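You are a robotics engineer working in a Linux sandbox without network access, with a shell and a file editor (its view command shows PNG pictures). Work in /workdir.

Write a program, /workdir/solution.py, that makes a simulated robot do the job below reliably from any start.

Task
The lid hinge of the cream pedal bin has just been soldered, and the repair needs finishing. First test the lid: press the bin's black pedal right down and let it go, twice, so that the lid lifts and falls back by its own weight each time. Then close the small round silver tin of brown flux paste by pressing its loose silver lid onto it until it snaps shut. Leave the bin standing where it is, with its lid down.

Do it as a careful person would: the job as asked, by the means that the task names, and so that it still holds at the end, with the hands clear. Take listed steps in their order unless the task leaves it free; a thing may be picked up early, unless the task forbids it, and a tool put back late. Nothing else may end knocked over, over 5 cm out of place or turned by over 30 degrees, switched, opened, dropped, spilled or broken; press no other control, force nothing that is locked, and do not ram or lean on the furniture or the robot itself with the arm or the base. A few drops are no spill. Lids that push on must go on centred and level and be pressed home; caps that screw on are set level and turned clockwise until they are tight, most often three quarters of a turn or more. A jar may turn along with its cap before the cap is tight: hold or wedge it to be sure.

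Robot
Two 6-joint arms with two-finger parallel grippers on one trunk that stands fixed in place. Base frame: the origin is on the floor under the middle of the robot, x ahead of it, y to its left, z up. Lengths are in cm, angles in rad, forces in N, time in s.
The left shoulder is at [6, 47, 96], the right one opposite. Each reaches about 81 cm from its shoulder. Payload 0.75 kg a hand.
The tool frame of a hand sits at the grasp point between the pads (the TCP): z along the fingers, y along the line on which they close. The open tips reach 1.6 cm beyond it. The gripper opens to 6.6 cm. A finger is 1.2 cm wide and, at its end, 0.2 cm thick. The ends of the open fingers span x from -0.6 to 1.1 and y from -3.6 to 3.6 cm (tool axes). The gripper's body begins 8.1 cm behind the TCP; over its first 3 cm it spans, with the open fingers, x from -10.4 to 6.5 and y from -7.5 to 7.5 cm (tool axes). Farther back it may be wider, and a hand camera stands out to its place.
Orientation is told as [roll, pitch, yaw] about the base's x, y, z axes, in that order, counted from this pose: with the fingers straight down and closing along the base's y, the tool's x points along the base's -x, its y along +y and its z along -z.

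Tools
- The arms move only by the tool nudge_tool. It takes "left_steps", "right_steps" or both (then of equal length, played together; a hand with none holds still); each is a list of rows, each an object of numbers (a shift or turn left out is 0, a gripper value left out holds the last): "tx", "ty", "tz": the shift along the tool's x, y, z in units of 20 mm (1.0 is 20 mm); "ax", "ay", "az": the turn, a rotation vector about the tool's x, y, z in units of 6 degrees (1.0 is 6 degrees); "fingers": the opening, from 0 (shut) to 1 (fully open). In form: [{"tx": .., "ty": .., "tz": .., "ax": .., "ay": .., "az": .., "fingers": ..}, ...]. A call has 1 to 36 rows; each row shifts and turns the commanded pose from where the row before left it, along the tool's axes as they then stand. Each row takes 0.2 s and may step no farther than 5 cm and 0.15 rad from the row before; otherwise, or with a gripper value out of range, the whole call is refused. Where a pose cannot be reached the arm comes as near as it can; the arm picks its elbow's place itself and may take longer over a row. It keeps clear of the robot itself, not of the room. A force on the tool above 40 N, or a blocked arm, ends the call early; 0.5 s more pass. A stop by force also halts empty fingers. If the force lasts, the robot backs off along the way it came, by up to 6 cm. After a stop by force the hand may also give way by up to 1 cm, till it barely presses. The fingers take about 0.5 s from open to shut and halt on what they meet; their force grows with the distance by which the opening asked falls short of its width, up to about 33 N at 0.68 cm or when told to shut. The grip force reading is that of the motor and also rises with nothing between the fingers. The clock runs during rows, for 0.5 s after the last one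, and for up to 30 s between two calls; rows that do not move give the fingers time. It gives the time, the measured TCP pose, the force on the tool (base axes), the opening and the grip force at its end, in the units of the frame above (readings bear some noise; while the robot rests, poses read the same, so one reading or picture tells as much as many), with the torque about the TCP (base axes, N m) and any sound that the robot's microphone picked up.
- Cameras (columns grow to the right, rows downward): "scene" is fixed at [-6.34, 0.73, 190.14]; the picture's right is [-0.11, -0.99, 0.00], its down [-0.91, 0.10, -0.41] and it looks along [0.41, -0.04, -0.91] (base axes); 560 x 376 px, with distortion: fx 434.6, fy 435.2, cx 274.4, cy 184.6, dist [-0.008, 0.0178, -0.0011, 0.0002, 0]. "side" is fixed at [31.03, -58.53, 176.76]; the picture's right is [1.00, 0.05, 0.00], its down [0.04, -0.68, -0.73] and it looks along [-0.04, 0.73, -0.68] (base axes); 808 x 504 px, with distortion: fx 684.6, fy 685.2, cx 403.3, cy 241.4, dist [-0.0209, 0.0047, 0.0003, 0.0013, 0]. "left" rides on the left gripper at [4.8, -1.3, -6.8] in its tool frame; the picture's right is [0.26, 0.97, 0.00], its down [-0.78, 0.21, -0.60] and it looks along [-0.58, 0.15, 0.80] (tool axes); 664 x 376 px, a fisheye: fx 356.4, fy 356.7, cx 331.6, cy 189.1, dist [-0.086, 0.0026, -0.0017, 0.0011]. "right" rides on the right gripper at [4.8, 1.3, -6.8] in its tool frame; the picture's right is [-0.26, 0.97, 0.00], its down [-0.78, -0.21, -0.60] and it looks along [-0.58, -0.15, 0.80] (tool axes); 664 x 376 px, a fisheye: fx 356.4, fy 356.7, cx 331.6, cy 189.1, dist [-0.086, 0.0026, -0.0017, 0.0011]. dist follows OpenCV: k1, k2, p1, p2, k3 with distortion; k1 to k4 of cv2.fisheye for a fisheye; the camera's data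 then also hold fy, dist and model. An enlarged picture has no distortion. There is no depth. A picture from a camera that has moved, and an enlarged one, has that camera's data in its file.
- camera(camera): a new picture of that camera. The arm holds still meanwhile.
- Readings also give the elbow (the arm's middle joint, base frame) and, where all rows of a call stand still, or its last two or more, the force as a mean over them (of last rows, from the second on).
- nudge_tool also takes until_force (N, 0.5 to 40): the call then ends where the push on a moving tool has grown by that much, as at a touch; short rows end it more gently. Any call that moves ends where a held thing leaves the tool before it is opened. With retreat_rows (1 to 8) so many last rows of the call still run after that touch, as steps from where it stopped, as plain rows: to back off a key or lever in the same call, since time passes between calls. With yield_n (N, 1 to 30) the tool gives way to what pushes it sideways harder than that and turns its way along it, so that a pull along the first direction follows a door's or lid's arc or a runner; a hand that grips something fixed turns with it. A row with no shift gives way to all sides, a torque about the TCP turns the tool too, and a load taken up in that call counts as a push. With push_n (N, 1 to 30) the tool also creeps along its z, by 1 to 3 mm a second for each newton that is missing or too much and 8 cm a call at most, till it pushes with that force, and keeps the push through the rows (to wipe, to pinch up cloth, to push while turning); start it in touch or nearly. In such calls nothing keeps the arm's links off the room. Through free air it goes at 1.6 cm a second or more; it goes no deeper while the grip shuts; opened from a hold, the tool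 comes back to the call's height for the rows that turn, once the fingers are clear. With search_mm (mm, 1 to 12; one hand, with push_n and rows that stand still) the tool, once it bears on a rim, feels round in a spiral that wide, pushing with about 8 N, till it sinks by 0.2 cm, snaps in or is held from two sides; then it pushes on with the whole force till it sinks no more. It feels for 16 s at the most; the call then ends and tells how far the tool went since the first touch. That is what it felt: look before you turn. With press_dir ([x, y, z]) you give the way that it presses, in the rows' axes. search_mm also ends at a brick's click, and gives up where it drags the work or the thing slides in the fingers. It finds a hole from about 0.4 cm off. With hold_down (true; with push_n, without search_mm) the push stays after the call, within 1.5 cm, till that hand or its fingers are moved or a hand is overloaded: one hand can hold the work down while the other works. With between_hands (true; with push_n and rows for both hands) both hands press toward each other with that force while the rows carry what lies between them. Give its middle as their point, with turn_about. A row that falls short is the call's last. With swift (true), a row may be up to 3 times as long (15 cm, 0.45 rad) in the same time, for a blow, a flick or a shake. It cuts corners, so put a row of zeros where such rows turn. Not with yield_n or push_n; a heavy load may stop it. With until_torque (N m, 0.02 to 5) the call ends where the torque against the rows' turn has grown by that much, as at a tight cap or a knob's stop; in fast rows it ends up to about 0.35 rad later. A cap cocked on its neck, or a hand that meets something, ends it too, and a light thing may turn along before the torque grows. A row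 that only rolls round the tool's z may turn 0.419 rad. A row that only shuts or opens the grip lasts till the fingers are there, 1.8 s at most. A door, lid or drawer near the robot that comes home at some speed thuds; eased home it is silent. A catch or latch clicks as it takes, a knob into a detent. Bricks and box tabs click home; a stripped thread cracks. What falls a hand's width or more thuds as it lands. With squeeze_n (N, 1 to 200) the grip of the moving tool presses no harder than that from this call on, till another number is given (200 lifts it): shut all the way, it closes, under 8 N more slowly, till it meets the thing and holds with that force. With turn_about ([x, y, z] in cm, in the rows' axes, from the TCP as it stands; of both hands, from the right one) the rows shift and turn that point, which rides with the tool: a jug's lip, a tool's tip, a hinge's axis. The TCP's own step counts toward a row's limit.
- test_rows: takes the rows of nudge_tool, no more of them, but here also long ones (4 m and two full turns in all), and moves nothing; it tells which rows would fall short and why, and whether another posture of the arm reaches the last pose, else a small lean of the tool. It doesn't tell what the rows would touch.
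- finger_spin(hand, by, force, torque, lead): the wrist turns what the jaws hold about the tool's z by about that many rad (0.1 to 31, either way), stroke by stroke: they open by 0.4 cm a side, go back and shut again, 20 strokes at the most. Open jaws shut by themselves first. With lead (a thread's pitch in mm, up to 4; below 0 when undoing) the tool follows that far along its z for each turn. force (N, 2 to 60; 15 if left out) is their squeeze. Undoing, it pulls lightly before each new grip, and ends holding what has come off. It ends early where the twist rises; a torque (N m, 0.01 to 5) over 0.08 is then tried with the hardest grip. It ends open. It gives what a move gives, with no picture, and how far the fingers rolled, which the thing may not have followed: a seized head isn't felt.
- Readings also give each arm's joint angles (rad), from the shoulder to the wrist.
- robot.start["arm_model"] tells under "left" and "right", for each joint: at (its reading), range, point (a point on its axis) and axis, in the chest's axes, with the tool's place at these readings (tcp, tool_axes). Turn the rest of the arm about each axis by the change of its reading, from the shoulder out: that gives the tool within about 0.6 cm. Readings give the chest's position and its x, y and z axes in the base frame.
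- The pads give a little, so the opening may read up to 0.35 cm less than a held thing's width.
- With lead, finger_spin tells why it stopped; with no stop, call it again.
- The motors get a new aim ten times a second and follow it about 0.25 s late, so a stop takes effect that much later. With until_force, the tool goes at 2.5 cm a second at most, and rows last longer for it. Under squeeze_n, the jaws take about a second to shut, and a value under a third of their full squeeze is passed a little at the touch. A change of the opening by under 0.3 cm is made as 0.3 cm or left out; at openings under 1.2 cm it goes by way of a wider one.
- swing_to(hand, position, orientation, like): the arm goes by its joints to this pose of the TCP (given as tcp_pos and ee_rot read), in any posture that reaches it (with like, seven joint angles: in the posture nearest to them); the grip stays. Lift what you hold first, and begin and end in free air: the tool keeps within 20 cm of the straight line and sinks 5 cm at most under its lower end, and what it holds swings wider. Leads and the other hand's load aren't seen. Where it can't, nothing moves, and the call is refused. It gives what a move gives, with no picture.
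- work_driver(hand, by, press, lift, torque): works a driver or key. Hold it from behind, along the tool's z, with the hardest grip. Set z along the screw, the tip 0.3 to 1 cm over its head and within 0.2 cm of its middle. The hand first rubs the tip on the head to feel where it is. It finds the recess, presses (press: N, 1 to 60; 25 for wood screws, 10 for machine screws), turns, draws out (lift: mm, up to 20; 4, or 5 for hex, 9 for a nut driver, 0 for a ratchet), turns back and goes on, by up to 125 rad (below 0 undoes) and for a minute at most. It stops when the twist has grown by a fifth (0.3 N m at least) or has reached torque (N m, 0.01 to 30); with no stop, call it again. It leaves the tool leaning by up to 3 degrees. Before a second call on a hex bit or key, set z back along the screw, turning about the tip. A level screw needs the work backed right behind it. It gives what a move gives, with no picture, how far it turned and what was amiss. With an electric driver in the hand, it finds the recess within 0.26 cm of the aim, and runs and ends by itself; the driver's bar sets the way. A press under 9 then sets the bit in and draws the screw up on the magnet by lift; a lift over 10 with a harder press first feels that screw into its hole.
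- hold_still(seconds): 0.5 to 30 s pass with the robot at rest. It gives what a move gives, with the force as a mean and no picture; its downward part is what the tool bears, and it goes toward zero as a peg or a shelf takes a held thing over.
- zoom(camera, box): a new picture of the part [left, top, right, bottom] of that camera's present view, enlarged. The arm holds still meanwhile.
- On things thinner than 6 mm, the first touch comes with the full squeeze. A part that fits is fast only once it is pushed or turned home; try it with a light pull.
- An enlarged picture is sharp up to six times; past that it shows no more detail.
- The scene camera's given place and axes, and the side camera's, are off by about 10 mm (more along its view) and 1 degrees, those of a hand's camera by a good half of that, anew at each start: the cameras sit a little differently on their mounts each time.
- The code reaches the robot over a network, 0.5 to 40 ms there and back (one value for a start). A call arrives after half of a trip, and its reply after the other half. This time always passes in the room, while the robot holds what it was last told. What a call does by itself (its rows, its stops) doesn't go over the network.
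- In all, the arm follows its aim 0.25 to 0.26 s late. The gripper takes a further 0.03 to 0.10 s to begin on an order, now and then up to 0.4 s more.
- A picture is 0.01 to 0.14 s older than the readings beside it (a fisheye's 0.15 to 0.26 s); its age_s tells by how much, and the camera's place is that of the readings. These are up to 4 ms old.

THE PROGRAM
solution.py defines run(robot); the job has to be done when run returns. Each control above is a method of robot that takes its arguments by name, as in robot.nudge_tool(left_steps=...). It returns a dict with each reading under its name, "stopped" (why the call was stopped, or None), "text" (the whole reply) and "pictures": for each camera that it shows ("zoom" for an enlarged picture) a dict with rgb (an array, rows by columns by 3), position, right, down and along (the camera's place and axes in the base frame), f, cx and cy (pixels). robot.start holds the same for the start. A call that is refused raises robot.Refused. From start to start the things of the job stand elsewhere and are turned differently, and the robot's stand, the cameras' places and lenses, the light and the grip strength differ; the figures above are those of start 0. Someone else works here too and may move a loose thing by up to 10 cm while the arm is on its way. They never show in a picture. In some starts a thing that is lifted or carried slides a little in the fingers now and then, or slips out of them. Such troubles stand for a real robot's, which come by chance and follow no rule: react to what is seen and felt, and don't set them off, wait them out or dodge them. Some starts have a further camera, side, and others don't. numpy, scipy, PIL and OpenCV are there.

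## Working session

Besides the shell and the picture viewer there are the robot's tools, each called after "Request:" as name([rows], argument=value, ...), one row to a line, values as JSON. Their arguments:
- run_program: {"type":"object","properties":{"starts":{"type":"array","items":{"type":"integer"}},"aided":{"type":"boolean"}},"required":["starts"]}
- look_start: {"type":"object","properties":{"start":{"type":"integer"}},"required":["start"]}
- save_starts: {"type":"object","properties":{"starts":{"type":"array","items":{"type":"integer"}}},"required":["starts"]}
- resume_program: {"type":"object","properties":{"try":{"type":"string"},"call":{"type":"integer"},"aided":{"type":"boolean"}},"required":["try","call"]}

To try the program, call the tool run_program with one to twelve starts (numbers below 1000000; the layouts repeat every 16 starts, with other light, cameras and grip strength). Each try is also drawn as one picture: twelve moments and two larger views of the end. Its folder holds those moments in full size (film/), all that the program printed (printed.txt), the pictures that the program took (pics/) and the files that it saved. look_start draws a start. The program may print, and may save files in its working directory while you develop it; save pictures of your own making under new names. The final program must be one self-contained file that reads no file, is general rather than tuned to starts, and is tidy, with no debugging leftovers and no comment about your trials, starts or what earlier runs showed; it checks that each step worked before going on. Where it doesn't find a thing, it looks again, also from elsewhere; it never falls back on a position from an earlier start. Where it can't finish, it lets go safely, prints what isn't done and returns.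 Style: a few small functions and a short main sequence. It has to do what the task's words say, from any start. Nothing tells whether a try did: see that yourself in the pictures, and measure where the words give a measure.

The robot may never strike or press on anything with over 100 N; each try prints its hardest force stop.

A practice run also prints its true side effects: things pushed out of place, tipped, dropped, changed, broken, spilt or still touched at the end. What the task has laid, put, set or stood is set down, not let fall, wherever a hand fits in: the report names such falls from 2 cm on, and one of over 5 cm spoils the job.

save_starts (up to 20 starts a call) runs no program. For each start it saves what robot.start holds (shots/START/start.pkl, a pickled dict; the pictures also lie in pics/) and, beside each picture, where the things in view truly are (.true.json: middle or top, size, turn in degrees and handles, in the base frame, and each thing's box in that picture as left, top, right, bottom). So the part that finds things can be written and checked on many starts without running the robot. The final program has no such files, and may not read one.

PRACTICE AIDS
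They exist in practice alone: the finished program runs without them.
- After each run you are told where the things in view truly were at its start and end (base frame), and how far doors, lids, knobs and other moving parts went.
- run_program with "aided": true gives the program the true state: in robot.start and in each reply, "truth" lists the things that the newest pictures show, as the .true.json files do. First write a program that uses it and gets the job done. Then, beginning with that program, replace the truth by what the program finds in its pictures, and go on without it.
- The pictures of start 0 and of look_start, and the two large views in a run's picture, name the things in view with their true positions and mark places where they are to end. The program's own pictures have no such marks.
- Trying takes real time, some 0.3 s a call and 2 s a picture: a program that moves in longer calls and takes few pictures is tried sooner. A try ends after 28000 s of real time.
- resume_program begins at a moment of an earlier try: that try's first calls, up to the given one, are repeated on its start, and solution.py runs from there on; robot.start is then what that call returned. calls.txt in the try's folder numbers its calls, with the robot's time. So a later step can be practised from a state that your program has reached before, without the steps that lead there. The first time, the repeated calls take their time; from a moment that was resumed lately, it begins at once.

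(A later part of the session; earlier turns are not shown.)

```bash
cd /workdir && cat dev/see.py
```

```text
"""Test the pedal bin's lid twice, then press the loose lid onto the flux tin.

The fixed cameras tell roughly where things are. Near a thing, the hand camera measures it
against the fingertips by its known outline, so that the arm's own errors drop out.
Lengths are in cm, angles in rad, forces in N.
"""
from collections import namedtuple
from contextlib import suppress
from itertools import chain, product

import cv2
import numpy as np
from scipy.ndimage import gaussian_filter1d
from scipy.spatial.transform import Rotation

Pose = namedtuple("Pose", "at axes")  # a thing's pose is that of the middle of its top

BENCH = 90.1
HEIGHT = {"lid": 0.7, "tin": 1.5, "pedal": 4.4}
RADIUS = {"lid": 2.05, "tin": 1.86, "bin": 12.5}
PEDAL_HALF = np.array([2.25, 4.55])
PEDAL_TO_BIN = 15.0
WORK_MIDDLE, WORK_HALF = np.array([42.0, 0.0, BENCH]), (26, 60)
UP = np.array([0.0, 0.0, 1.0])
FINGERS_DOWN = np.diag([-1.0, 1.0, -1.0])
TIP = np.array([0.3, 0.0, 1.6])  # the point between the fingertips, in tool axes
WRIST = np.array([0.0, 0.0, -21.6])
HAND_BODY = np.array([[-10.7, 4, -10], [-10.7, -4, -10], [0, 7.5, -10], [0, -7.5, -10]])
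OPEN_FINGERS = np.array([[0, 3.6, 0], [0, -3.6, 0]])
LID_WIDTH = 4.25
CARRY = 4.2
SURVEY = [(26, 12, -0.6, 0.65), (26, 25, -0.6, 0.5), (21, 25, 0, 0), (21, 10, 0, 0), (21, 40, 0, 0)]
PEDAL_VIEWS = [(10, 17, 0.26), (2, 11, 0.44), (1.2, 5.2, 0.73)]
TILTS = (0.3, 0.45, 0.6)
ATTEMPTS = 8


class Trouble(Exception):
    """A step did not work."""


# ---------------------------------------------------------------- geometry

def unit(v):
    return v / (np.linalg.norm(v, axis=-1, keepdims=True) + 1e-9)


def flat(v):
    return np.asarray(v) * [1.0, 1.0, 0.0]


def apart(a, b):
    return np.linalg.norm(flat(a - b), axis=-1)


def turn(vector):
    return Rotation.from_rotvec(vector).as_matrix()


def heading(yaw):
    return np.array([np.cos(yaw), np.sin(yaw), 0])


def bearing(way):
    return np.arctan2(way[1], way[0])


def slant(pose):
    return apart(pose.axes[:, 2], UP)


def righting(pose):
    """The turn that lays a thing level."""
    return turn(np.cross(pose.axes[:, 2], UP))


def project(picture, points):
    """Pixels of points given in the base frame."""
    x, y, z = ((points - picture["position"]) @ picture[axis] for axis in ("right", "down", "along"))
    k, off_axis = picture.get("dist", np.zeros(5)), np.hypot(x, y) + 1e-9
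    if picture.get("model") == "fisheye":
        r = np.arctan2(off_axis, z)
        r = r * np.polyval([k[3], k[2], k[1], k[0], 1], r * r)
    else:
        r = off_axis / np.maximum(z, 0.1)
        r = r * np.polyval([k[1], k[0], 1], r * r)
    return np.stack([x, y], -1) * (picture["f"] * r / off_axis)[..., None] + [picture["cx"], picture["cy"]]


def pixels_per_cm(picture, point):
    return picture["f"] / np.linalg.norm(point - picture["position"])


def sample(image, pixels, border=cv2.BORDER_REPLICATE):
    return cv2.remap(image, pixels.astype(np.float32), None, cv2.INTER_LINEAR, borderMode=border)


def in_sight(picture, pixels):
    """Which pixels lie in the picture and are not hidden by the hand or what it holds."""
    clear = picture.get("clear", np.ones(picture["rgb"].shape[:2], np.float32))
    return sample(clear, pixels, cv2.BORDER_CONSTANT) > 0.9


def outline(kind, pose, eye):
    """Points along a thing's edge as seen from eye, anticlockwise from above."""
    angle = np.linspace(0, 2 * np.pi, 90, endpoint=False)
    ring = np.c_[np.cos(angle), np.sin(angle), 0 * angle]
    if kind != "pedal":
        return pose.at + RADIUS[kind] * ring @ pose.axes.T
    rounding, half = 0.9, np.r_[PEDAL_HALF, 1]
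    box = ring / np.abs(ring / half).max(1, keepdims=True)
    core = np.clip(box, rounding - half, half - rounding)
    out = unit(box - core)
    drop = 0.5 + 0.42 * np.tanh(5 * out @ pose.axes.T @ unit(eye - pose.at))
    return pose.at + (core + rounding * out - drop[:, None] * UP) @ pose.axes.T


def finger_edges(gap, length):
    """The two fingers' edges as the hand camera sees them, from TIP in tool axes."""
    back, across = np.linspace(0.15, length, 10)[:, None], np.linspace(0.35, -0.35, 12)[:, None]
    edge = np.vstack([[0.5, 0.12, 0] + back[::-1] * [0.18, 0.51, -1], across * [1, 0, 0],
                      [-0.5, 0, 0] + back * [-0.19, 0, -1]]) + [0, gap / 2, 0]
    return np.array([edge, edge[::-1] * [1, -1, 1]])


# ---------------------------------------------------------------- seeing

GRID = 6  # pixels per cm in a view from above


def against_wood(picture):
    """The picture's colours as multiples of the bench's, which takes out light and colour cast."""
    rgb = picture["rgb"][::4, ::4].reshape(-1, 3) + 1.0
    warmth = rgb[:, 0] - rgb[:, 2]
    wood = np.median(rgb[warmth >= np.percentile(warmth, 60)], axis=0)
    wood[2] = np.clip(wood[2], 0.42 * wood[0], 0.7 * wood[0])
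    return (picture["rgb"] / wood).astype(np.float32)


def greyness(colour):
    return colour[..., 2] - colour[..., 0]


def paleness(colour):
    return (colour[..., 2] + 0.01) / (colour[..., 0] + 0.01)


def darkness(colour):
    return -np.log(colour[..., 0] + 0.2)


def mean_over(image, weights):
    return cv2.filter2D(image, -1, (weights / np.abs(weights).sum()).astype(np.float32))


def patch(half):
    return np.mgrid[-half * GRID:half * GRID + 1, -half * GRID:half * GRID + 1] / GRID


def round_score(kind, colour):
    """How well each spot of a view from above matches the pale lid or the brown-filled tin."""
    tone = cv2.GaussianBlur(np.log(colour + 0.15), (0, 0), 0.7)
    slope = np.gradient(tone, axis=0) + 1j * np.gradient(tone, axis=1)
    way = (slope ** 2).sum(2) / ((np.abs(slope) ** 2).sum(2) + 0.003)
    x, y = patch(3)
    r, twice = np.hypot(x, y) / RADIUS[kind], 2 * np.arctan2(y, x)
    band, inside = np.abs(r - 1) < 0.15, mean_over(colour, r < 0.7)
    circle = mean_over(way.real, band * np.cos(twice)) + mean_over(way.imag, band * np.sin(twice))
    metal = np.clip((paleness(inside) - 1.35) / 0.45, 0, 1)
    return circle * (metal if kind == "lid" else 1 - metal) * np.clip(inside.max(2) / 0.25 - 0.6, 0, 1)


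def pedal_score(yaw, colour):
    """How well each spot matches an all-dark slab that faces that way from the cream bin."""
    def strip(ahead, aside, deep, wide):
        x, y = patch(9)
        out, along = x * np.cos(yaw) + y * np.sin(yaw), y * np.cos(yaw) - x * np.sin(yaw)
        return np.uint8((np.abs(out - ahead) < deep) & (np.abs(np.abs(along) - aside) < wide))

    dark = cv2.GaussianBlur(darkness(colour), (0, 0), 1)
    grey = np.clip((paleness(colour) - 1.1) / 0.2, 0, 1)
    slab = cv2.erode(dark, strip(0, 0, 1.6, 3.8))
    around = np.max([mean_over(dark, strip(*at)) for at in [(4.5, 0, 1, 4), (-3.7, 0, 1, 3), (1, 6, 1.5, 0.8)]], 0)
    return (slab - around) * mean_over(grey, strip(0, 0, 1.6, 3.8)) * mean_over(grey, strip(-6, 0, 3, 3))


def candidates(picture, kind, middle, half):
    """The likeliest poses of a thing on a patch of the bench, best first."""
    x, y = np.mgrid[-half[0]:half[0]:1 / GRID, -half[1]:half[1]:1 / GRID]
    spots = np.stack([middle[0] + x, middle[1] + y, 0 * x + BENCH + HEIGHT[kind]], -1)
    pixels, blur = project(picture, spots), 0.35 * pixels_per_cm(picture, middle) / GRID
    colour = sample(cv2.GaussianBlur(against_wood(picture), (0, 0), blur), pixels)
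    yaws = np.radians(np.arange(105, 256, 15)) if kind == "pedal" else [0.0]
    score = np.array([pedal_score(yaw, colour) if kind == "pedal" else round_score(kind, colour)
                      for yaw in yaws]) * in_sight(picture, pixels)
    for _ in range(5):
        best, i, j = np.unravel_index(score.argmax(), score.shape)
        if score[best, i, j] < 0.15:
            return
        candidates.score = score[best, i, j]  #DEV
        yield Pose(spots[i, j], turn(yaws[best] * UP))
        score[:, apart(spots, spots[i, j]) < 4] = 0


def fit_edges(picture, image, shape, spread, reach, slack=0.05, ridge=False):
    """Fit shape(x), a curve in space, to where image falls off outward (or has a ridge).

    spread tells how far x may stray from zero, reach (cm) how far off the curve may begin.
    Gives x and the share of the curve in sight that then lies on a clear edge.
    """
    x, image = np.zeros(len(spread)), cv2.GaussianBlur(image, (0, 0), 0.8)
    scale = pixels_per_cm(picture, shape(x).reshape(-1, 3).mean(0))
    close = max(1.5, slack * scale)
    for width in np.geomspace(reach * scale, 2 * close, 8):
        curve = project(picture, shape(x))
        normal = unit(np.gradient(curve, axis=-2)).reshape(-1, 2) @ [[0, 1], [-1, 0]]
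        curve = curve.reshape(-1, 2)
        steps = np.arange(-width - 6, width + 6, 0.5)
        strips = sample(image, curve[:, None] + steps[:, None] * normal[:, None])
        edge = -gaussian_filter1d(strips, 3, axis=1, order=1 + ridge, truncate=6)[:, 12:-12]
        shift, seen = steps[12:-12][edge.argmax(1)], in_sight(picture, curve[None])[0]
        if seen.mean() < 0.25:
            return x, 0.0
        strength = seen * np.clip(edge.max(1) / max(np.median(edge.max(1)[seen]), 1e-3), 0, 1)
        slopes = np.array([((project(picture, shape(x + d / 100)).reshape(-1, 2) - curve) * normal).sum(1) * 100
                           for d in np.diag(spread)]).T
        miss = shift
        for _ in range(6):
            weighted = slopes.T * strength / (width ** 2 + (4 * miss) ** 2) * 4
            step = np.linalg.solve(weighted @ slopes + np.eye(len(x)), weighted @ shift - x / spread)
            miss = shift - slopes @ step
        x = x + step * spread
    return x, np.mean(((np.abs(miss) < close) & (strength > 0.2))[seen])


def measure(picture, kind, guess, lean=0.1, rise=2.0):
    """A thing's pose from its outline near a guess, or None if that outline is not there."""
    def moved(x):
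        return Pose(guess.at + x[:3], turn(x[3:]) @ guess.axes)

    def shape(x):
        return outline(kind, moved(x), picture["position"])

    colour = against_wood(picture)
    image = {"pedal": darkness(colour), "lid": np.maximum(greyness(colour), 0), "tin": greyness(colour)}[kind]
    spread, slack = np.array([2, 2, rise, lean, lean, 0.3]), 0.12 if kind == "pedal" else 0.05
    x, share = max((fit_edges(picture, image, shape, spread, reach, slack, ridge=kind == "tin")
                    for reach in (0.5, 1.0, 2.0)), key=lambda fit: fit[1])
    measure.last = moved(x), share  #DEV
    return moved(x) if share > 0.7 else None


def spot(picture, kind, middle=WORK_MIDDLE, half=WORK_HALF):
    """A thing's pose on a patch of the bench, or None."""
    return next(filter(None, (measure(picture, kind, guess)
                              for guess in candidates(picture, kind, middle, half))), None)


def hide(picture, points):
    """Mark what lies behind these points as out of sight."""
    clear = picture.setdefault("clear", np.ones(picture["rgb"].shape[:2], np.float32))
    hull = cv2.convexHull(np.int32(project(picture, points)))
    cv2.fillConvexPoly(clear, hull, 0)
    cv2.polylines(clear, [hull], True, 0, 8)


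# ---------------------------------------------------------------- the hands

def leaning(yaw, tilt):
    """Tool axes with the camera facing yaw and the fingers tilted that way from straight down."""
    return turn(yaw * UP) @ turn([0, -tilt, 0]) @ FINGERS_DOWN


class Hand:
    """One arm with its camera. Its place is that of TIP."""

    def __init__(self, robot, side):
        self.robot, self.side, self.reply = robot, side, robot.start
        self.sign = 1 if side == "left" else -1
        self.shoulder = np.array([6.0, 47.0 * self.sign, 96.0])
        self.skew = np.eye(3)  # how the hand is turned against its readings
        self.bench = BENCH  # the bench's height in this arm's readings
        self.mounts = []  # how far the camera was found off its given place, in tool axes
        self.aim, self.heard = self.as_read(), ""

    def reading(self, name):
        return np.array(self.reply[f"{self.side}_{name}"])

    def as_read(self):
        axes = Rotation.from_euler("xyz", self.reading("ee_rot")).as_matrix() @ FINGERS_DOWN
        return Pose(self.reading("tcp_pos") + axes @ TIP, axes)

    @property
    def at(self):
        return self.as_read().at

    @property
    def axes(self):
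        return self.as_read().axes @ self.skew

    @property
    def push(self):
        return self.reading("ft_force")[2]

    def holds_lid(self):
        return abs(self.reading("finger_gap") - LID_WIDTH) < 0.4

    def note(self, reply):
        self.reply = {**self.reply, **reply}
        self.heard += str(reply.get("heard", ""))
        return reply

    def wait(self, seconds):
        self.note(self.robot.hold_still(seconds=seconds))

    def nudge(self, rows):
        reply = self.note(self.robot.nudge_tool(**{f"{self.side}_steps": rows}))
        if reply["stopped"] or "short by" in reply["text"]:
            self.aim = self.as_read()
        if reply["stopped"]:
            raise Trouble(reply["stopped"])

    def fingers(self, opening):
        self.nudge([{"fingers": opening}])

    def move(self, at, axes=None, stride=2.5):
        """Command a straight move. The soft arm ends up to a centimetre off."""
        start, goal = self.aim, Pose(at, self.aim.axes if axes is None else axes @ self.skew.T)
        way = goal.at - start.at - (goal.axes - start.axes) @ TIP
        twist = Rotation.from_matrix(start.axes.T @ goal.axes).as_rotvec()
        count = min(36, 1 + int(max(np.linalg.norm(way) / stride, np.linalg.norm(twist) / 0.1)))
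        rows = [np.r_[way @ start.axes @ turn(twist * i / count) / 2, np.degrees(twist) / 6] / count
                for i in range(count)]
        self.aim = goal
        self.nudge([dict(zip(("tx", "ty", "tz", "ax", "ay", "az"), row.tolist())) for row in rows])

    def carry_to(self, place, axes=None):
        """Move slowly and low over the bench, so that nothing could fall far."""
        self.move(flat(place) + (self.bench + CARRY) * UP, axes, stride=1.2)

    def sink(self, target, tolerance):
        """Creep down onto a place, through a funnel that narrows to the tolerance."""
        for _ in range(80):
            off, height = apart(target, self.at), (self.at - target)[2]
            if off < tolerance and -0.4 < height < 0.06 + 0.03 * max(0, self.push - 8):
                return
            if self.push > 26:
                break
            spare = height - np.clip(3 * (off - tolerance), 0, 1.2)
            down = np.clip(spare, 0, 0.2) + np.clip(spare + 0.25, -0.3, 0)
            self.move(self.aim.at + unit(flat(target - self.at)) * min(0.7 * off, 0.25) - down * UP)
        raise Trouble("the hand did not get down to its place")

    def press(self, step, force, done):
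        """Push down step by step, up to that force, until done(how far the last step went)."""
        for _ in range(30):
            before = self.at[2]
            self.move(self.aim.at - step * UP)
            if self.push > force or done(before - self.at[2]):
                return

    def let_go(self):
        """Take any pressure off, open the fingers and lift them clear."""
        self.move(self.aim.at + max(0, (self.at - self.aim.at)[2]) * UP)
        self.fingers(1)
        self.move(self.aim.at + 5 * UP)

    def look(self):
        """A picture from the hand camera, its place and axes set right against the fingertips."""
        self.wait(0.5)
        picture = dict(self.note(self.robot.camera(camera=self.side))["pictures"][self.side])
        tip, axes = self.as_read()
        if self.reading("finger_gap") > 6:
            self.find_mount(picture)
        mount = np.median(self.mounts, 0) if self.mounts else np.zeros(3)
        skew = self.axes @ axes.T
        picture["position"] = tip + skew @ (picture["position"] + axes @ mount - tip)
        picture.update({axis: skew @ picture[axis] for axis in ("right", "down", "along")})
        for finger in finger_edges(self.reading("finger_gap"), 7):
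            hide(picture, tip + finger @ self.axes.T)
        return picture

    def find_mount(self, picture):
        """Learn where the camera sits from where the fingertips show in its picture."""
        (tip, axes), edges = self.as_read(), finger_edges(self.reading("finger_gap"), 1.5)
        for guess in [*self.mounts[-1:], np.zeros(3), *np.eye(3), *-np.eye(3)]:
            x, share = fit_edges(picture, darkness(against_wood(picture)),
                                 lambda x: tip + (edges - guess - x) @ axes.T, np.ones(3), 1.0)
            if share > 0.9:
                self.mounts.append(guess + x)
                return

    def level_by(self, thing):
        """Learn the hand's skew from a thing that lies flat; gives that thing's pose set right."""
        skew = self.as_read().axes.T @ righting(thing) @ self.axes
        if Rotation.from_matrix(skew).magnitude() > 0.2:
            return thing
        self.skew = skew
        return Pose(self.at + righting(thing) @ (thing.at - self.at), np.eye(3))

    def withdraw(self):
        """Let go, draw back and go to the side, out of the cameras' way."""
        rest = np.array([30.0, 47.0 * self.sign, BENCH + 24])
        if self.at[2] < BENCH + 12:
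            self.let_go()
            self.move(self.aim.at - 10 * self.axes[:, 2])
        if np.linalg.norm(rest - self.aim.at) > 2:
            self.move(rest, FINGERS_DOWN, stride=4)


# ---------------------------------------------------------------- finding things

def by_fixed_camera(robot, camera, kind):
    """A thing's rough pose from a fixed camera, checked in an enlarged picture, or None."""
    picture = robot.camera(camera=camera)["pictures"][camera]
    for guess in candidates(picture, kind, WORK_MIDDLE, WORK_HALF):
        half = 10 * pixels_per_cm(picture, guess.at)
        middle = np.clip(project(picture, guess.at), half, np.array(picture["rgb"].shape[1::-1]) - half)
        box = np.int32([*middle - half, *middle + half]).tolist()
        if measure(robot.zoom(camera=camera, box=box)["pictures"]["zoom"], kind, guess):
            return guess
    return None


def by_hand_camera(hand, kind):
    """A thing's rough pose from views along the bench's near edge, or None."""
    for x, y, yaw, tilt in SURVEY:
        hand.move(np.array([x, y * hand.sign, BENCH + 21]), leaning(yaw * hand.sign, tilt), stride=4)
        thing = spot(hand.look(), kind)
        if thing:
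            break
    hand.withdraw()
    return thing and Pose(flat(thing.at) + (BENCH + HEIGHT[kind]) * UP, thing.axes)


def search(hands, kind):
    """Look for a thing with one camera after another. From above, the bin's tab passes for the pedal."""
    robot = hands[0].robot
    fixed = [name for name in ("scene", "side") if name in robot.start["pictures"] and kind != "pedal"]
    looks = chain((by_fixed_camera(robot, name, kind) for name in fixed),
                  (by_hand_camera(hand, kind) for hand in hands))
    return next(filter(None, looks), None)


def approach(hand, kind, thing, yaw, views, lies_flat=False):
    """Close in on a thing, measuring it anew from each view: (back, away) in tool axes, and tilt."""
    for back, away, tilt in views:
        axes = leaning(yaw, tilt)
        hand.move(thing.at + axes @ [back, 0, -away], axes)
        picture = hand.look()
        seen = spot(picture, kind, thing.at, (16, 16)) or measure(picture, kind, thing, lean=0.3)
        if seen is None or apart(seen.at, thing.at) > 1.5 + 0.4 * away:
            raise Trouble(f"the {kind} is not where it was seen")
        thing = hand.level_by(seen) if lies_flat else seen
    if lies_flat:
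        hand.bench = thing.at[2] - HEIGHT[kind]
    return thing


def nearest(hands, place):
    return min(hands, key=lambda hand: apart(hand.shoulder, place))


# ---------------------------------------------------------------- the pedal

def work_pedal(hand, pedal):
    """Press the pedal to its stop, let it go and wait for the bin's lid to land. True if it was heard."""
    tread = pedal.at + 0.3 * pedal.axes[:, 0]
    hand.fingers(0)
    hand.move(tread + 1.8 * UP)
    hand.sink(tread + 0.8 * UP, 0.4)
    hand.heard = ""
    hand.press(0.5, 34, lambda sunk: sunk < 0.1 and hand.at[2] < tread[2] - 1.8)
    travel = tread[2] - hand.at[2]
    hand.move(tread + 8 * UP + 2 * pedal.axes[:, 0])
    for _ in range(6):
        if "thud" not in hand.heard:
            hand.wait(1)
    hand.fingers(1)
    if travel < 1.8 or (travel > 3.9 and "click" not in hand.heard):
        raise Trouble("the pedal did not go right down")
    return "thud" in hand.heard


def test_bin_lid(hands, landings):
    """Work the pedal until landings has two entries; gives the pedal's pose."""
    pedal = search(hands, "pedal")
    if pedal is None:
        raise Trouble("the pedal is nowhere to be seen")
    hand = nearest(hands, pedal.at)
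    yaw = bearing(0.75 * unit(flat(pedal.at - hand.shoulder)) - pedal.axes[:, 0])
    pedal = approach(hand, "pedal", pedal, yaw, PEDAL_VIEWS)
    while len(landings) < 2:
        landings.append(work_pedal(hand, pedal))
        pedal = approach(hand, "pedal", pedal, yaw, PEDAL_VIEWS[-1:])
    if pedal.at[2] < BENCH + HEIGHT["pedal"] - 1.5:
        raise Trouble("the pedal has not come back up")
    return pedal


# ---------------------------------------------------------------- the tin

def posture(hand, place, pedal, other, tilts=TILTS):
    """Yaw and tilt to work at a place: in easy reach, clear of the bin, the pedal and the other thing."""
    straight = bearing(place - hand.shoulder)

    def cost(choice):
        axes = leaning(*choice)
        body, fingers = place + HAND_BODY @ axes.T, place + OPEN_FINGERS @ axes.T
        room = [(52 - np.linalg.norm(place + WRIST @ axes.T - hand.shoulder)) / 4,
                apart(body, pedal.at - PEDAL_TO_BIN * pedal.axes[:, 0]).min() - RADIUS["bin"] - 2,
                apart(fingers, pedal.at).min() - 7, apart(fingers, other).min() - 4]
        return abs(choice[0] - straight) + choice[1] - 2 * np.minimum(room, 0).sum()

    return min(product(straight + np.linspace(-1.6, 1.6, 17), tilts), key=cost)


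def close_views(tilt):
    return [(5, 14, tilt), (2.5, 7, tilt), (0.7, 3.2, tilt)]


def pick_up(hand, lid):
    """Grip the lid by its sides and lift it a little."""
    hand.move(lid.at + 1.2 * UP)
    hand.sink(lid.at - 0.45 * UP, 0.2)
    hand.fingers(0)
    if hand.holds_lid():
        hand.carry_to(hand.at)
    if not hand.holds_lid():
        raise Trouble("the fingers did not get hold of the lid")
    hand.heard = ""


def lay_down(hand, place):
    """Set the held lid on the bench."""
    hand.carry_to(hand.at)
    hand.carry_to(place)
    hand.sink(flat(place) + (hand.bench + 0.25) * UP, 1.0)


def held_lid(hand, picture):
    """The pose of the lid between the fingers; it is marked as hiding what lies behind it."""
    lid = measure({**picture, "clear": np.ones_like(picture["clear"])}, "lid",
                  Pose(hand.at + 0.6 * UP, np.eye(3)), lean=0.2)
    if lid is None or not hand.holds_lid():
        raise Trouble("the lid has slipped")
    edge = outline("lid", lid, picture["position"])
    hide(picture, np.vstack([edge, edge - HEIGHT["lid"] * lid.axes[:, 2]]))
    return lid


def line_up(hand, tin, axes):
    """Bring the held lid level and centred just over the tin, watching both; gives the tin's pose."""
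    hand.carry_to(tin.at, axes)
    hand.sink(tin.at + 1.9 * UP, 0.3)
    for height, tolerance in ((1.9, 0.15), (1.1, 0.1)):
        picture = hand.look()
        lid = held_lid(hand, picture)
        tin = measure(picture, "tin", tin, lean=0.01, rise=0.2)
        if tin is None:
            raise Trouble("the tin is not where it was seen")
        target = tin.at + height * UP + hand.at - lid.at
        if slant(lid) > 0.04:
            hand.move(hand.aim.at + 0.5 * UP, righting(lid) @ hand.aim.axes @ hand.skew)
        hand.sink(target, tolerance)
    return tin


def fit_lid(hand, lid, tin, pedal):
    """Carry the lid to the tin, press it on and let go; gives where it should now be."""
    yaw, tilt = posture(hand, tin.at, pedal, lid.at)
    tin = approach(hand, "tin", tin, yaw, close_views(tilt), lies_flat=True)
    skew_at_tin = hand.skew
    lid_yaw, _ = posture(hand, lid.at, pedal, tin.at, [tilt])
    lid = approach(hand, "lid", lid, lid_yaw, close_views(tilt), lies_flat=True)
    pick_up(hand, lid)
    hand.skew = skew_at_tin
    try:
        tin = line_up(hand, tin, leaning(yaw, tilt))
    except Trouble:
        if hand.holds_lid():
            lay_down(hand, lid.at)
        raise
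    seat = hand.at - 0.55 * UP
    hand.sink(seat, 1.0)
    hand.press(0.25, 24, lambda sunk: "snap" in hand.heard and sunk < 0.05 or hand.at[2] < seat[2] - 0.6)
    hand.let_go()
    return Pose(tin.at + 0.2 * UP, tin.axes)


def sits_level(hand, lid):
    return slant(lid) < 0.09 and lid.at[2] > hand.bench + 1.2


def press_with_fingertips(hand, lid, yaw):
    middle = lid.at + 0.3 * heading(yaw)
    hand.fingers(0)
    hand.move(middle + 1.8 * UP)
    hand.sink(middle + 0.4 * UP, 0.2)
    hand.press(0.25, 26, lambda sunk: "snap" in hand.heard and sunk < 0.05)
    hand.move(middle + 5 * UP)
    hand.fingers(1)


def close_tin(hands, pedal):
    """Put the lid on the tin, unless it lies there already, and make sure that it has snapped shut."""
    lid, tin = search(hands, "lid"), search(hands, "tin")
    if lid is None:
        raise Trouble("the tin's lid is nowhere to be seen")
    hand = nearest(hands, (lid.at + (tin or lid).at) / 2)
    if tin and apart(lid.at, tin.at) > 3.5:
        lid = fit_lid(hand, lid, tin, pedal)
    yaw, tilt = posture(hand, lid.at, pedal, lid.at)
    lid = approach(hand, "lid", lid, yaw, close_views(tilt))
    if sits_level(hand, lid) and "snap" not in hand.heard:
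        press_with_fingertips(hand, lid, yaw)
        lid = approach(hand, "lid", lid, yaw, close_views(tilt)[1:])
    if sits_level(hand, lid) and "snap" in hand.heard:
        return True
    if lid.at[2] > hand.bench + 1.2 or slant(lid) > 0.15:
        yaw, tilt = posture(hand, lid.at, pedal, lid.at - 3 * unit(flat(lid.axes[:, 2])))
        pick_up(hand, approach(hand, "lid", lid, yaw, close_views(tilt)[1:]))
        lay_down(hand, lid.at + [0, 8 * np.sign(lid.at[1] - pedal.at[1]), 0])
    raise Trouble("the lid is not shut on the tin")


# ---------------------------------------------------------------- the job

def clear_hands(hands):
    for hand, _ in product(hands, range(2)):
        with suppress(Trouble, hand.robot.Refused):
            hand.withdraw()


def keep_trying(step, hands, *known):
    """Repeat a step until it works, with the hands clear after each attempt. Gives its result or None."""
    for _ in range(ATTEMPTS):
        try:
            return step(hands, *known)
        except (Trouble, hands[0].robot.Refused) as trouble:
            print(f"Trouble: {trouble}.")
        finally:
            clear_hands(hands)
    return None


def run(robot):
    hands, landings = [Hand(robot, "left"), Hand(robot, "right")], []
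    clear_hands(hands)
    pedal = keep_trying(test_bin_lid, hands, landings)
    if not all(landings):
        print("Not certain: the bin's lid was not heard to land each time.")
    if pedal is None:
        print(f"Not done: the lid test ({len(landings)} of 2 presses made) and closing the tin.")
    elif not keep_trying(close_tin, hands, pedal):
        print("Not done: the tin is not snapped shut.")
    else:
        print("Done: the bin's lid is tested twice and the tin is snapped shut.")
```

```bash
cd /workdir && cat dev/build.sh dev/devmode.sh dev/wrap.py dev/fault.py dev/show.py dev/margin.py; ls runs | tail -20
```

```text
grep -v '#DEV' /workdir/dev/see.py > /workdir/solution.py && python3 -m py_compile /workdir/solution.py && wc -l /workdir/solution.py
printf "import sys; sys.path.insert(0,'/workdir/dev')\nfrom wrap import run\n" > /workdir/solution.py
"""dev wrapper: logs everything, runs see.run"""
import sys,pickle,traceback; sys.path.insert(0,'/workdir/dev')
import numpy as np, see
np.set_printoptions(precision=2,suppress=True,linewidth=250)
LOG=[];T={}
def say(*a): print(*[' '.join(str(x).split()) for x in a],file=OUT)
class Proxy:
    def __init__(s,r): s._r=r; s.n=0
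    def __getattr__(s,k):
        v=getattr(s._r,k)
        if k in('start','Refused'): return v
        def f(**kw):
            r=v(**kw); s.n+=1
            for t in r.get('truth') or []: T[t['name']]=t
            return r
        return f
def tr(k):
    t=T.get({'lid':'flux tin lid','tin':'flux tin'}.get(k,k)); return t and (t['centre'],t.get('tilt',t.get('now')))
def hook(o,name,after):
    f=getattr(o,name)
    def g(*a,**k):
        r=f(*a,**k); after(r,*a,**k); return r
    setattr(o,name,g)
def fmt(p): return p and f'{p.at} {np.degrees(p.axes[:2,2]).round(1)}'
def start(robot):
    global OUT
    OUT=open('notes.txt','w',buffering=1); P=Proxy(robot)
    def m(r,pic,kind,g,**k):
        p,q=see.measure.last; say(P.n,'  measure',kind,'OK' if r else 'no',round(q,2),fmt(p),tr(kind)); LOG.append(dict(n=P.n,pic=pic,kind=kind,guess=g,kw=k,out=p,share=q,ok=bool(r),true={x:tr(x) for x in('lid','tin','pedal')}))
    hook(see,'measure',m)
    def c(r,pic,kind,mid,half): LOG.append(dict(n=P.n,pic=pic,kind=kind,middle=mid,half=half,true={x:tr(x) for x in('lid','tin','pedal')}))
    hook(see,'candidates',c)
    hook(see.Hand,'nudge',lambda r,h,rows:say(P.n,'    mv',h.side[0],h.at,'lag',h.at-h.aim.at,np.degrees(see.Rotation.from_matrix(h.as_read().axes@h.aim.axes.T).as_rotvec()).round(1),'F',h.reading('ft_force'),h.reading('finger_gap'),h.heard[-30:],*([tr('lid'),tr('tin')] if h.holds_lid() else [tr('pedal')] if h.reading('finger_gap')<1 else [])))
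    hook(see.Hand,'look',lambda r,h:say(P.n,' look',h.side,'mount',len(h.mounts),h.mounts[-1:] and h.mounts[-1],'skew',np.degrees(see.Rotation.from_matrix(h.skew).as_rotvec()).round(1)))
    hook(see.Hand,'sink',lambda r,h,t,*a:say(P.n,'SUNK',t,h.at-t,tr('lid'),tr('tin')))
    hook(see.Hand,'press',lambda r,h,*a,**k:say(P.n,'PRESSED',h.heard,h.at,h.reading('ft_force'),tr('pedal'),tr('lid'),tr('tin')))
    hook(see,'search',lambda r,h,k:say(P.n,'SEARCH',k,fmt(r),tr(k)))
    hook(see,'approach',lambda r,h,k,*a,**kw:say(P.n,'APPROACH',k,fmt(r),tr(k)))
    hook(see,'posture',lambda r,*a:say(P.n,'POSTURE',np.array(r)))
    see.print=lambda *a:(say(P.n,'PRINT',*a),print(*a))
    return P
def run(robot,main=None):
    P=start(robot)
    try: (main or see.run)(P)
    except Exception: say(traceback.format_exc()); print(traceback.format_exc()[-500:])
    finally: pickle.dump(LOG,open('log.pkl','wb'))
import sys; sys.path.insert(0,'/workdir/dev')
import wrap,see
from see import *
def main(robot):
    rng=np.random.default_rng(int(robot.start['pictures']['scene']['rgb'].sum()))
    see.ATTEMPTS=14
    def pedal_only(hands,l): return see.search(hands,'pedal')
    see.test_bin_lid=pedal_only
    faults=['away','rim','lean','rim-abort','lean-abort','nopress']
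    old=see.line_up
    class Skip(Exception): pass
    def line_up(hand,tin,axes):
        f=faults[0] if faults else None; d=heading(rng.uniform(0,6.3)); wrap.say('FAULT',f,d)
        if f=='away':
            faults.pop(0); return old(hand,Pose(tin.at+rng.uniform(3,6)*d,tin.axes),axes)
        tin=old(hand,tin,axes)
        if f is None: return tin
        faults.pop(0)
        if f!='nopress':
            t=hand.at+d*(rng.uniform(.4,1.2) if 'rim' in f else rng.uniform(2.2,3.2))
            hand.move(t+2*UP);hand.sink(t,.2)
        if f=='rim': return tin
        hand.sink(hand.at-.3*UP,1);hand.let_go()
        if 'abort' in f: raise Trouble('injected')
        raise Skip(tin)
    see.line_up=line_up
    oldfit=see.fit_lid
    def fit(*a):
        try: return oldfit(*a)
        except Skip as e: return Pose(e.args[0].at+.2*UP,np.eye(3))
    see.fit_lid=fit
    see.print=lambda *a:wrap.say('PRINT',*a,wrap.tr('lid'),wrap.tr('tin'))
    see.run(robot)
def run(robot): wrap.run(robot,main)
"""show.py run:call ... : logged measures with outlines"""
import sys,pickle; sys.path.insert(0,'dev')
from see import *; from mont import mont
ims=[];lab=[];C={}
for a in sys.argv[1:]:
    r,ns=a.split(':')
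    L=C.get(r) or C.setdefault(r,pickle.load(open(f'runs/{r.replace("_","_start")}/log.pkl','rb')))
    for n in (sorted({e['n'] for e in L if e.get('ok') is False}) if ns=='no' else map(int,ns.split(','))):
        E=[e for e in L if e['n']==n];pic=E[-1]['pic']
        im=(255*(pic['rgb'][...,::-1]/255)**.7).astype(np.uint8).copy()
        if 'clear' in pic: cv2.drawContours(im,cv2.findContours(np.uint8(pic['clear']<.5),1,1)[0],-1,(255,100,0))
        for e in E:
            if 'out' in e:
                for p in project(pic,outline(e['kind'],e['out'],pic['position']))[::2]: cv2.circle(im,tuple(map(int,p)),1,(0,255,0) if e['ok'] else (0,0,255),-1)
        ims.append(im);lab.append(f'{r}:{n} '+' '.join(f"{e['kind']}{e['share']:.2f}" for e in E if 'out' in e))
mont(ims[:12],'dev/m0.png',min(3,len(ims)),560,lab)
import sys,glob,pickle,re; sys.path.insert(0,'dev')
from see import *
np.set_printoptions(precision=2,suppress=True,linewidth=200)
A=[]
for d in sorted(sum((glob.glob(f'runs/{a}_*') for a in sys.argv[1:]),[])):
    L=[e for e in pickle.load(open(d+'/log.pkl','rb')) if 'out' in e];o=[]
    for a,b in zip(L,L[1:]):
        if b['kw'].get('lean')==0.01 and b['ok'] and b['true']['lid']:
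            tl,tt=(np.array(b['true'][k][0]) for k in('lid','tin'));Q=turn(bearing(tt-[6,47,0])*UP)
            err=((b['out'].at-a['out'].at)-(tt-tl+[0,0,.68]))@Q;A.append(err)
            o.append(f"{err} sl{np.degrees(slant(a['out'])):.1f}/{b['true']['lid'][1]} q{a['share']:.2f},{b['share']:.2f}")
    N=open(d+'/notes.txt').read().split('\n')
    sn=next((i for i,l in enumerate(N) if 'snap' in l),0)
    sunk=[l for l in N[:sn] if 'SUNK' in l][-2:]
    def off(l):
        try: a,b=(np.array(eval(x)) for x in re.findall(r'\((\[[^\]]*\])',l)[-2:]); return f"{(a-b)[:2].round(1)}{a[2]}"
        except Exception: return ''
    print(d[5:],*o,'|',*map(off,sunk),'F',re.findall(r'F \[.*? (\S+) ?\]',N[sn]))
print(np.mean(A,0),np.std(A,0))
006_start5
006_start6
006_start9
007_start6
008_start0
008_start1
008_start11
008_start3
009_start3
010_start0
010_start1
010_start11
010_start14
010_start3
010_start9
011_start14
012_start2
012_start20
012_start31
012_start6
```

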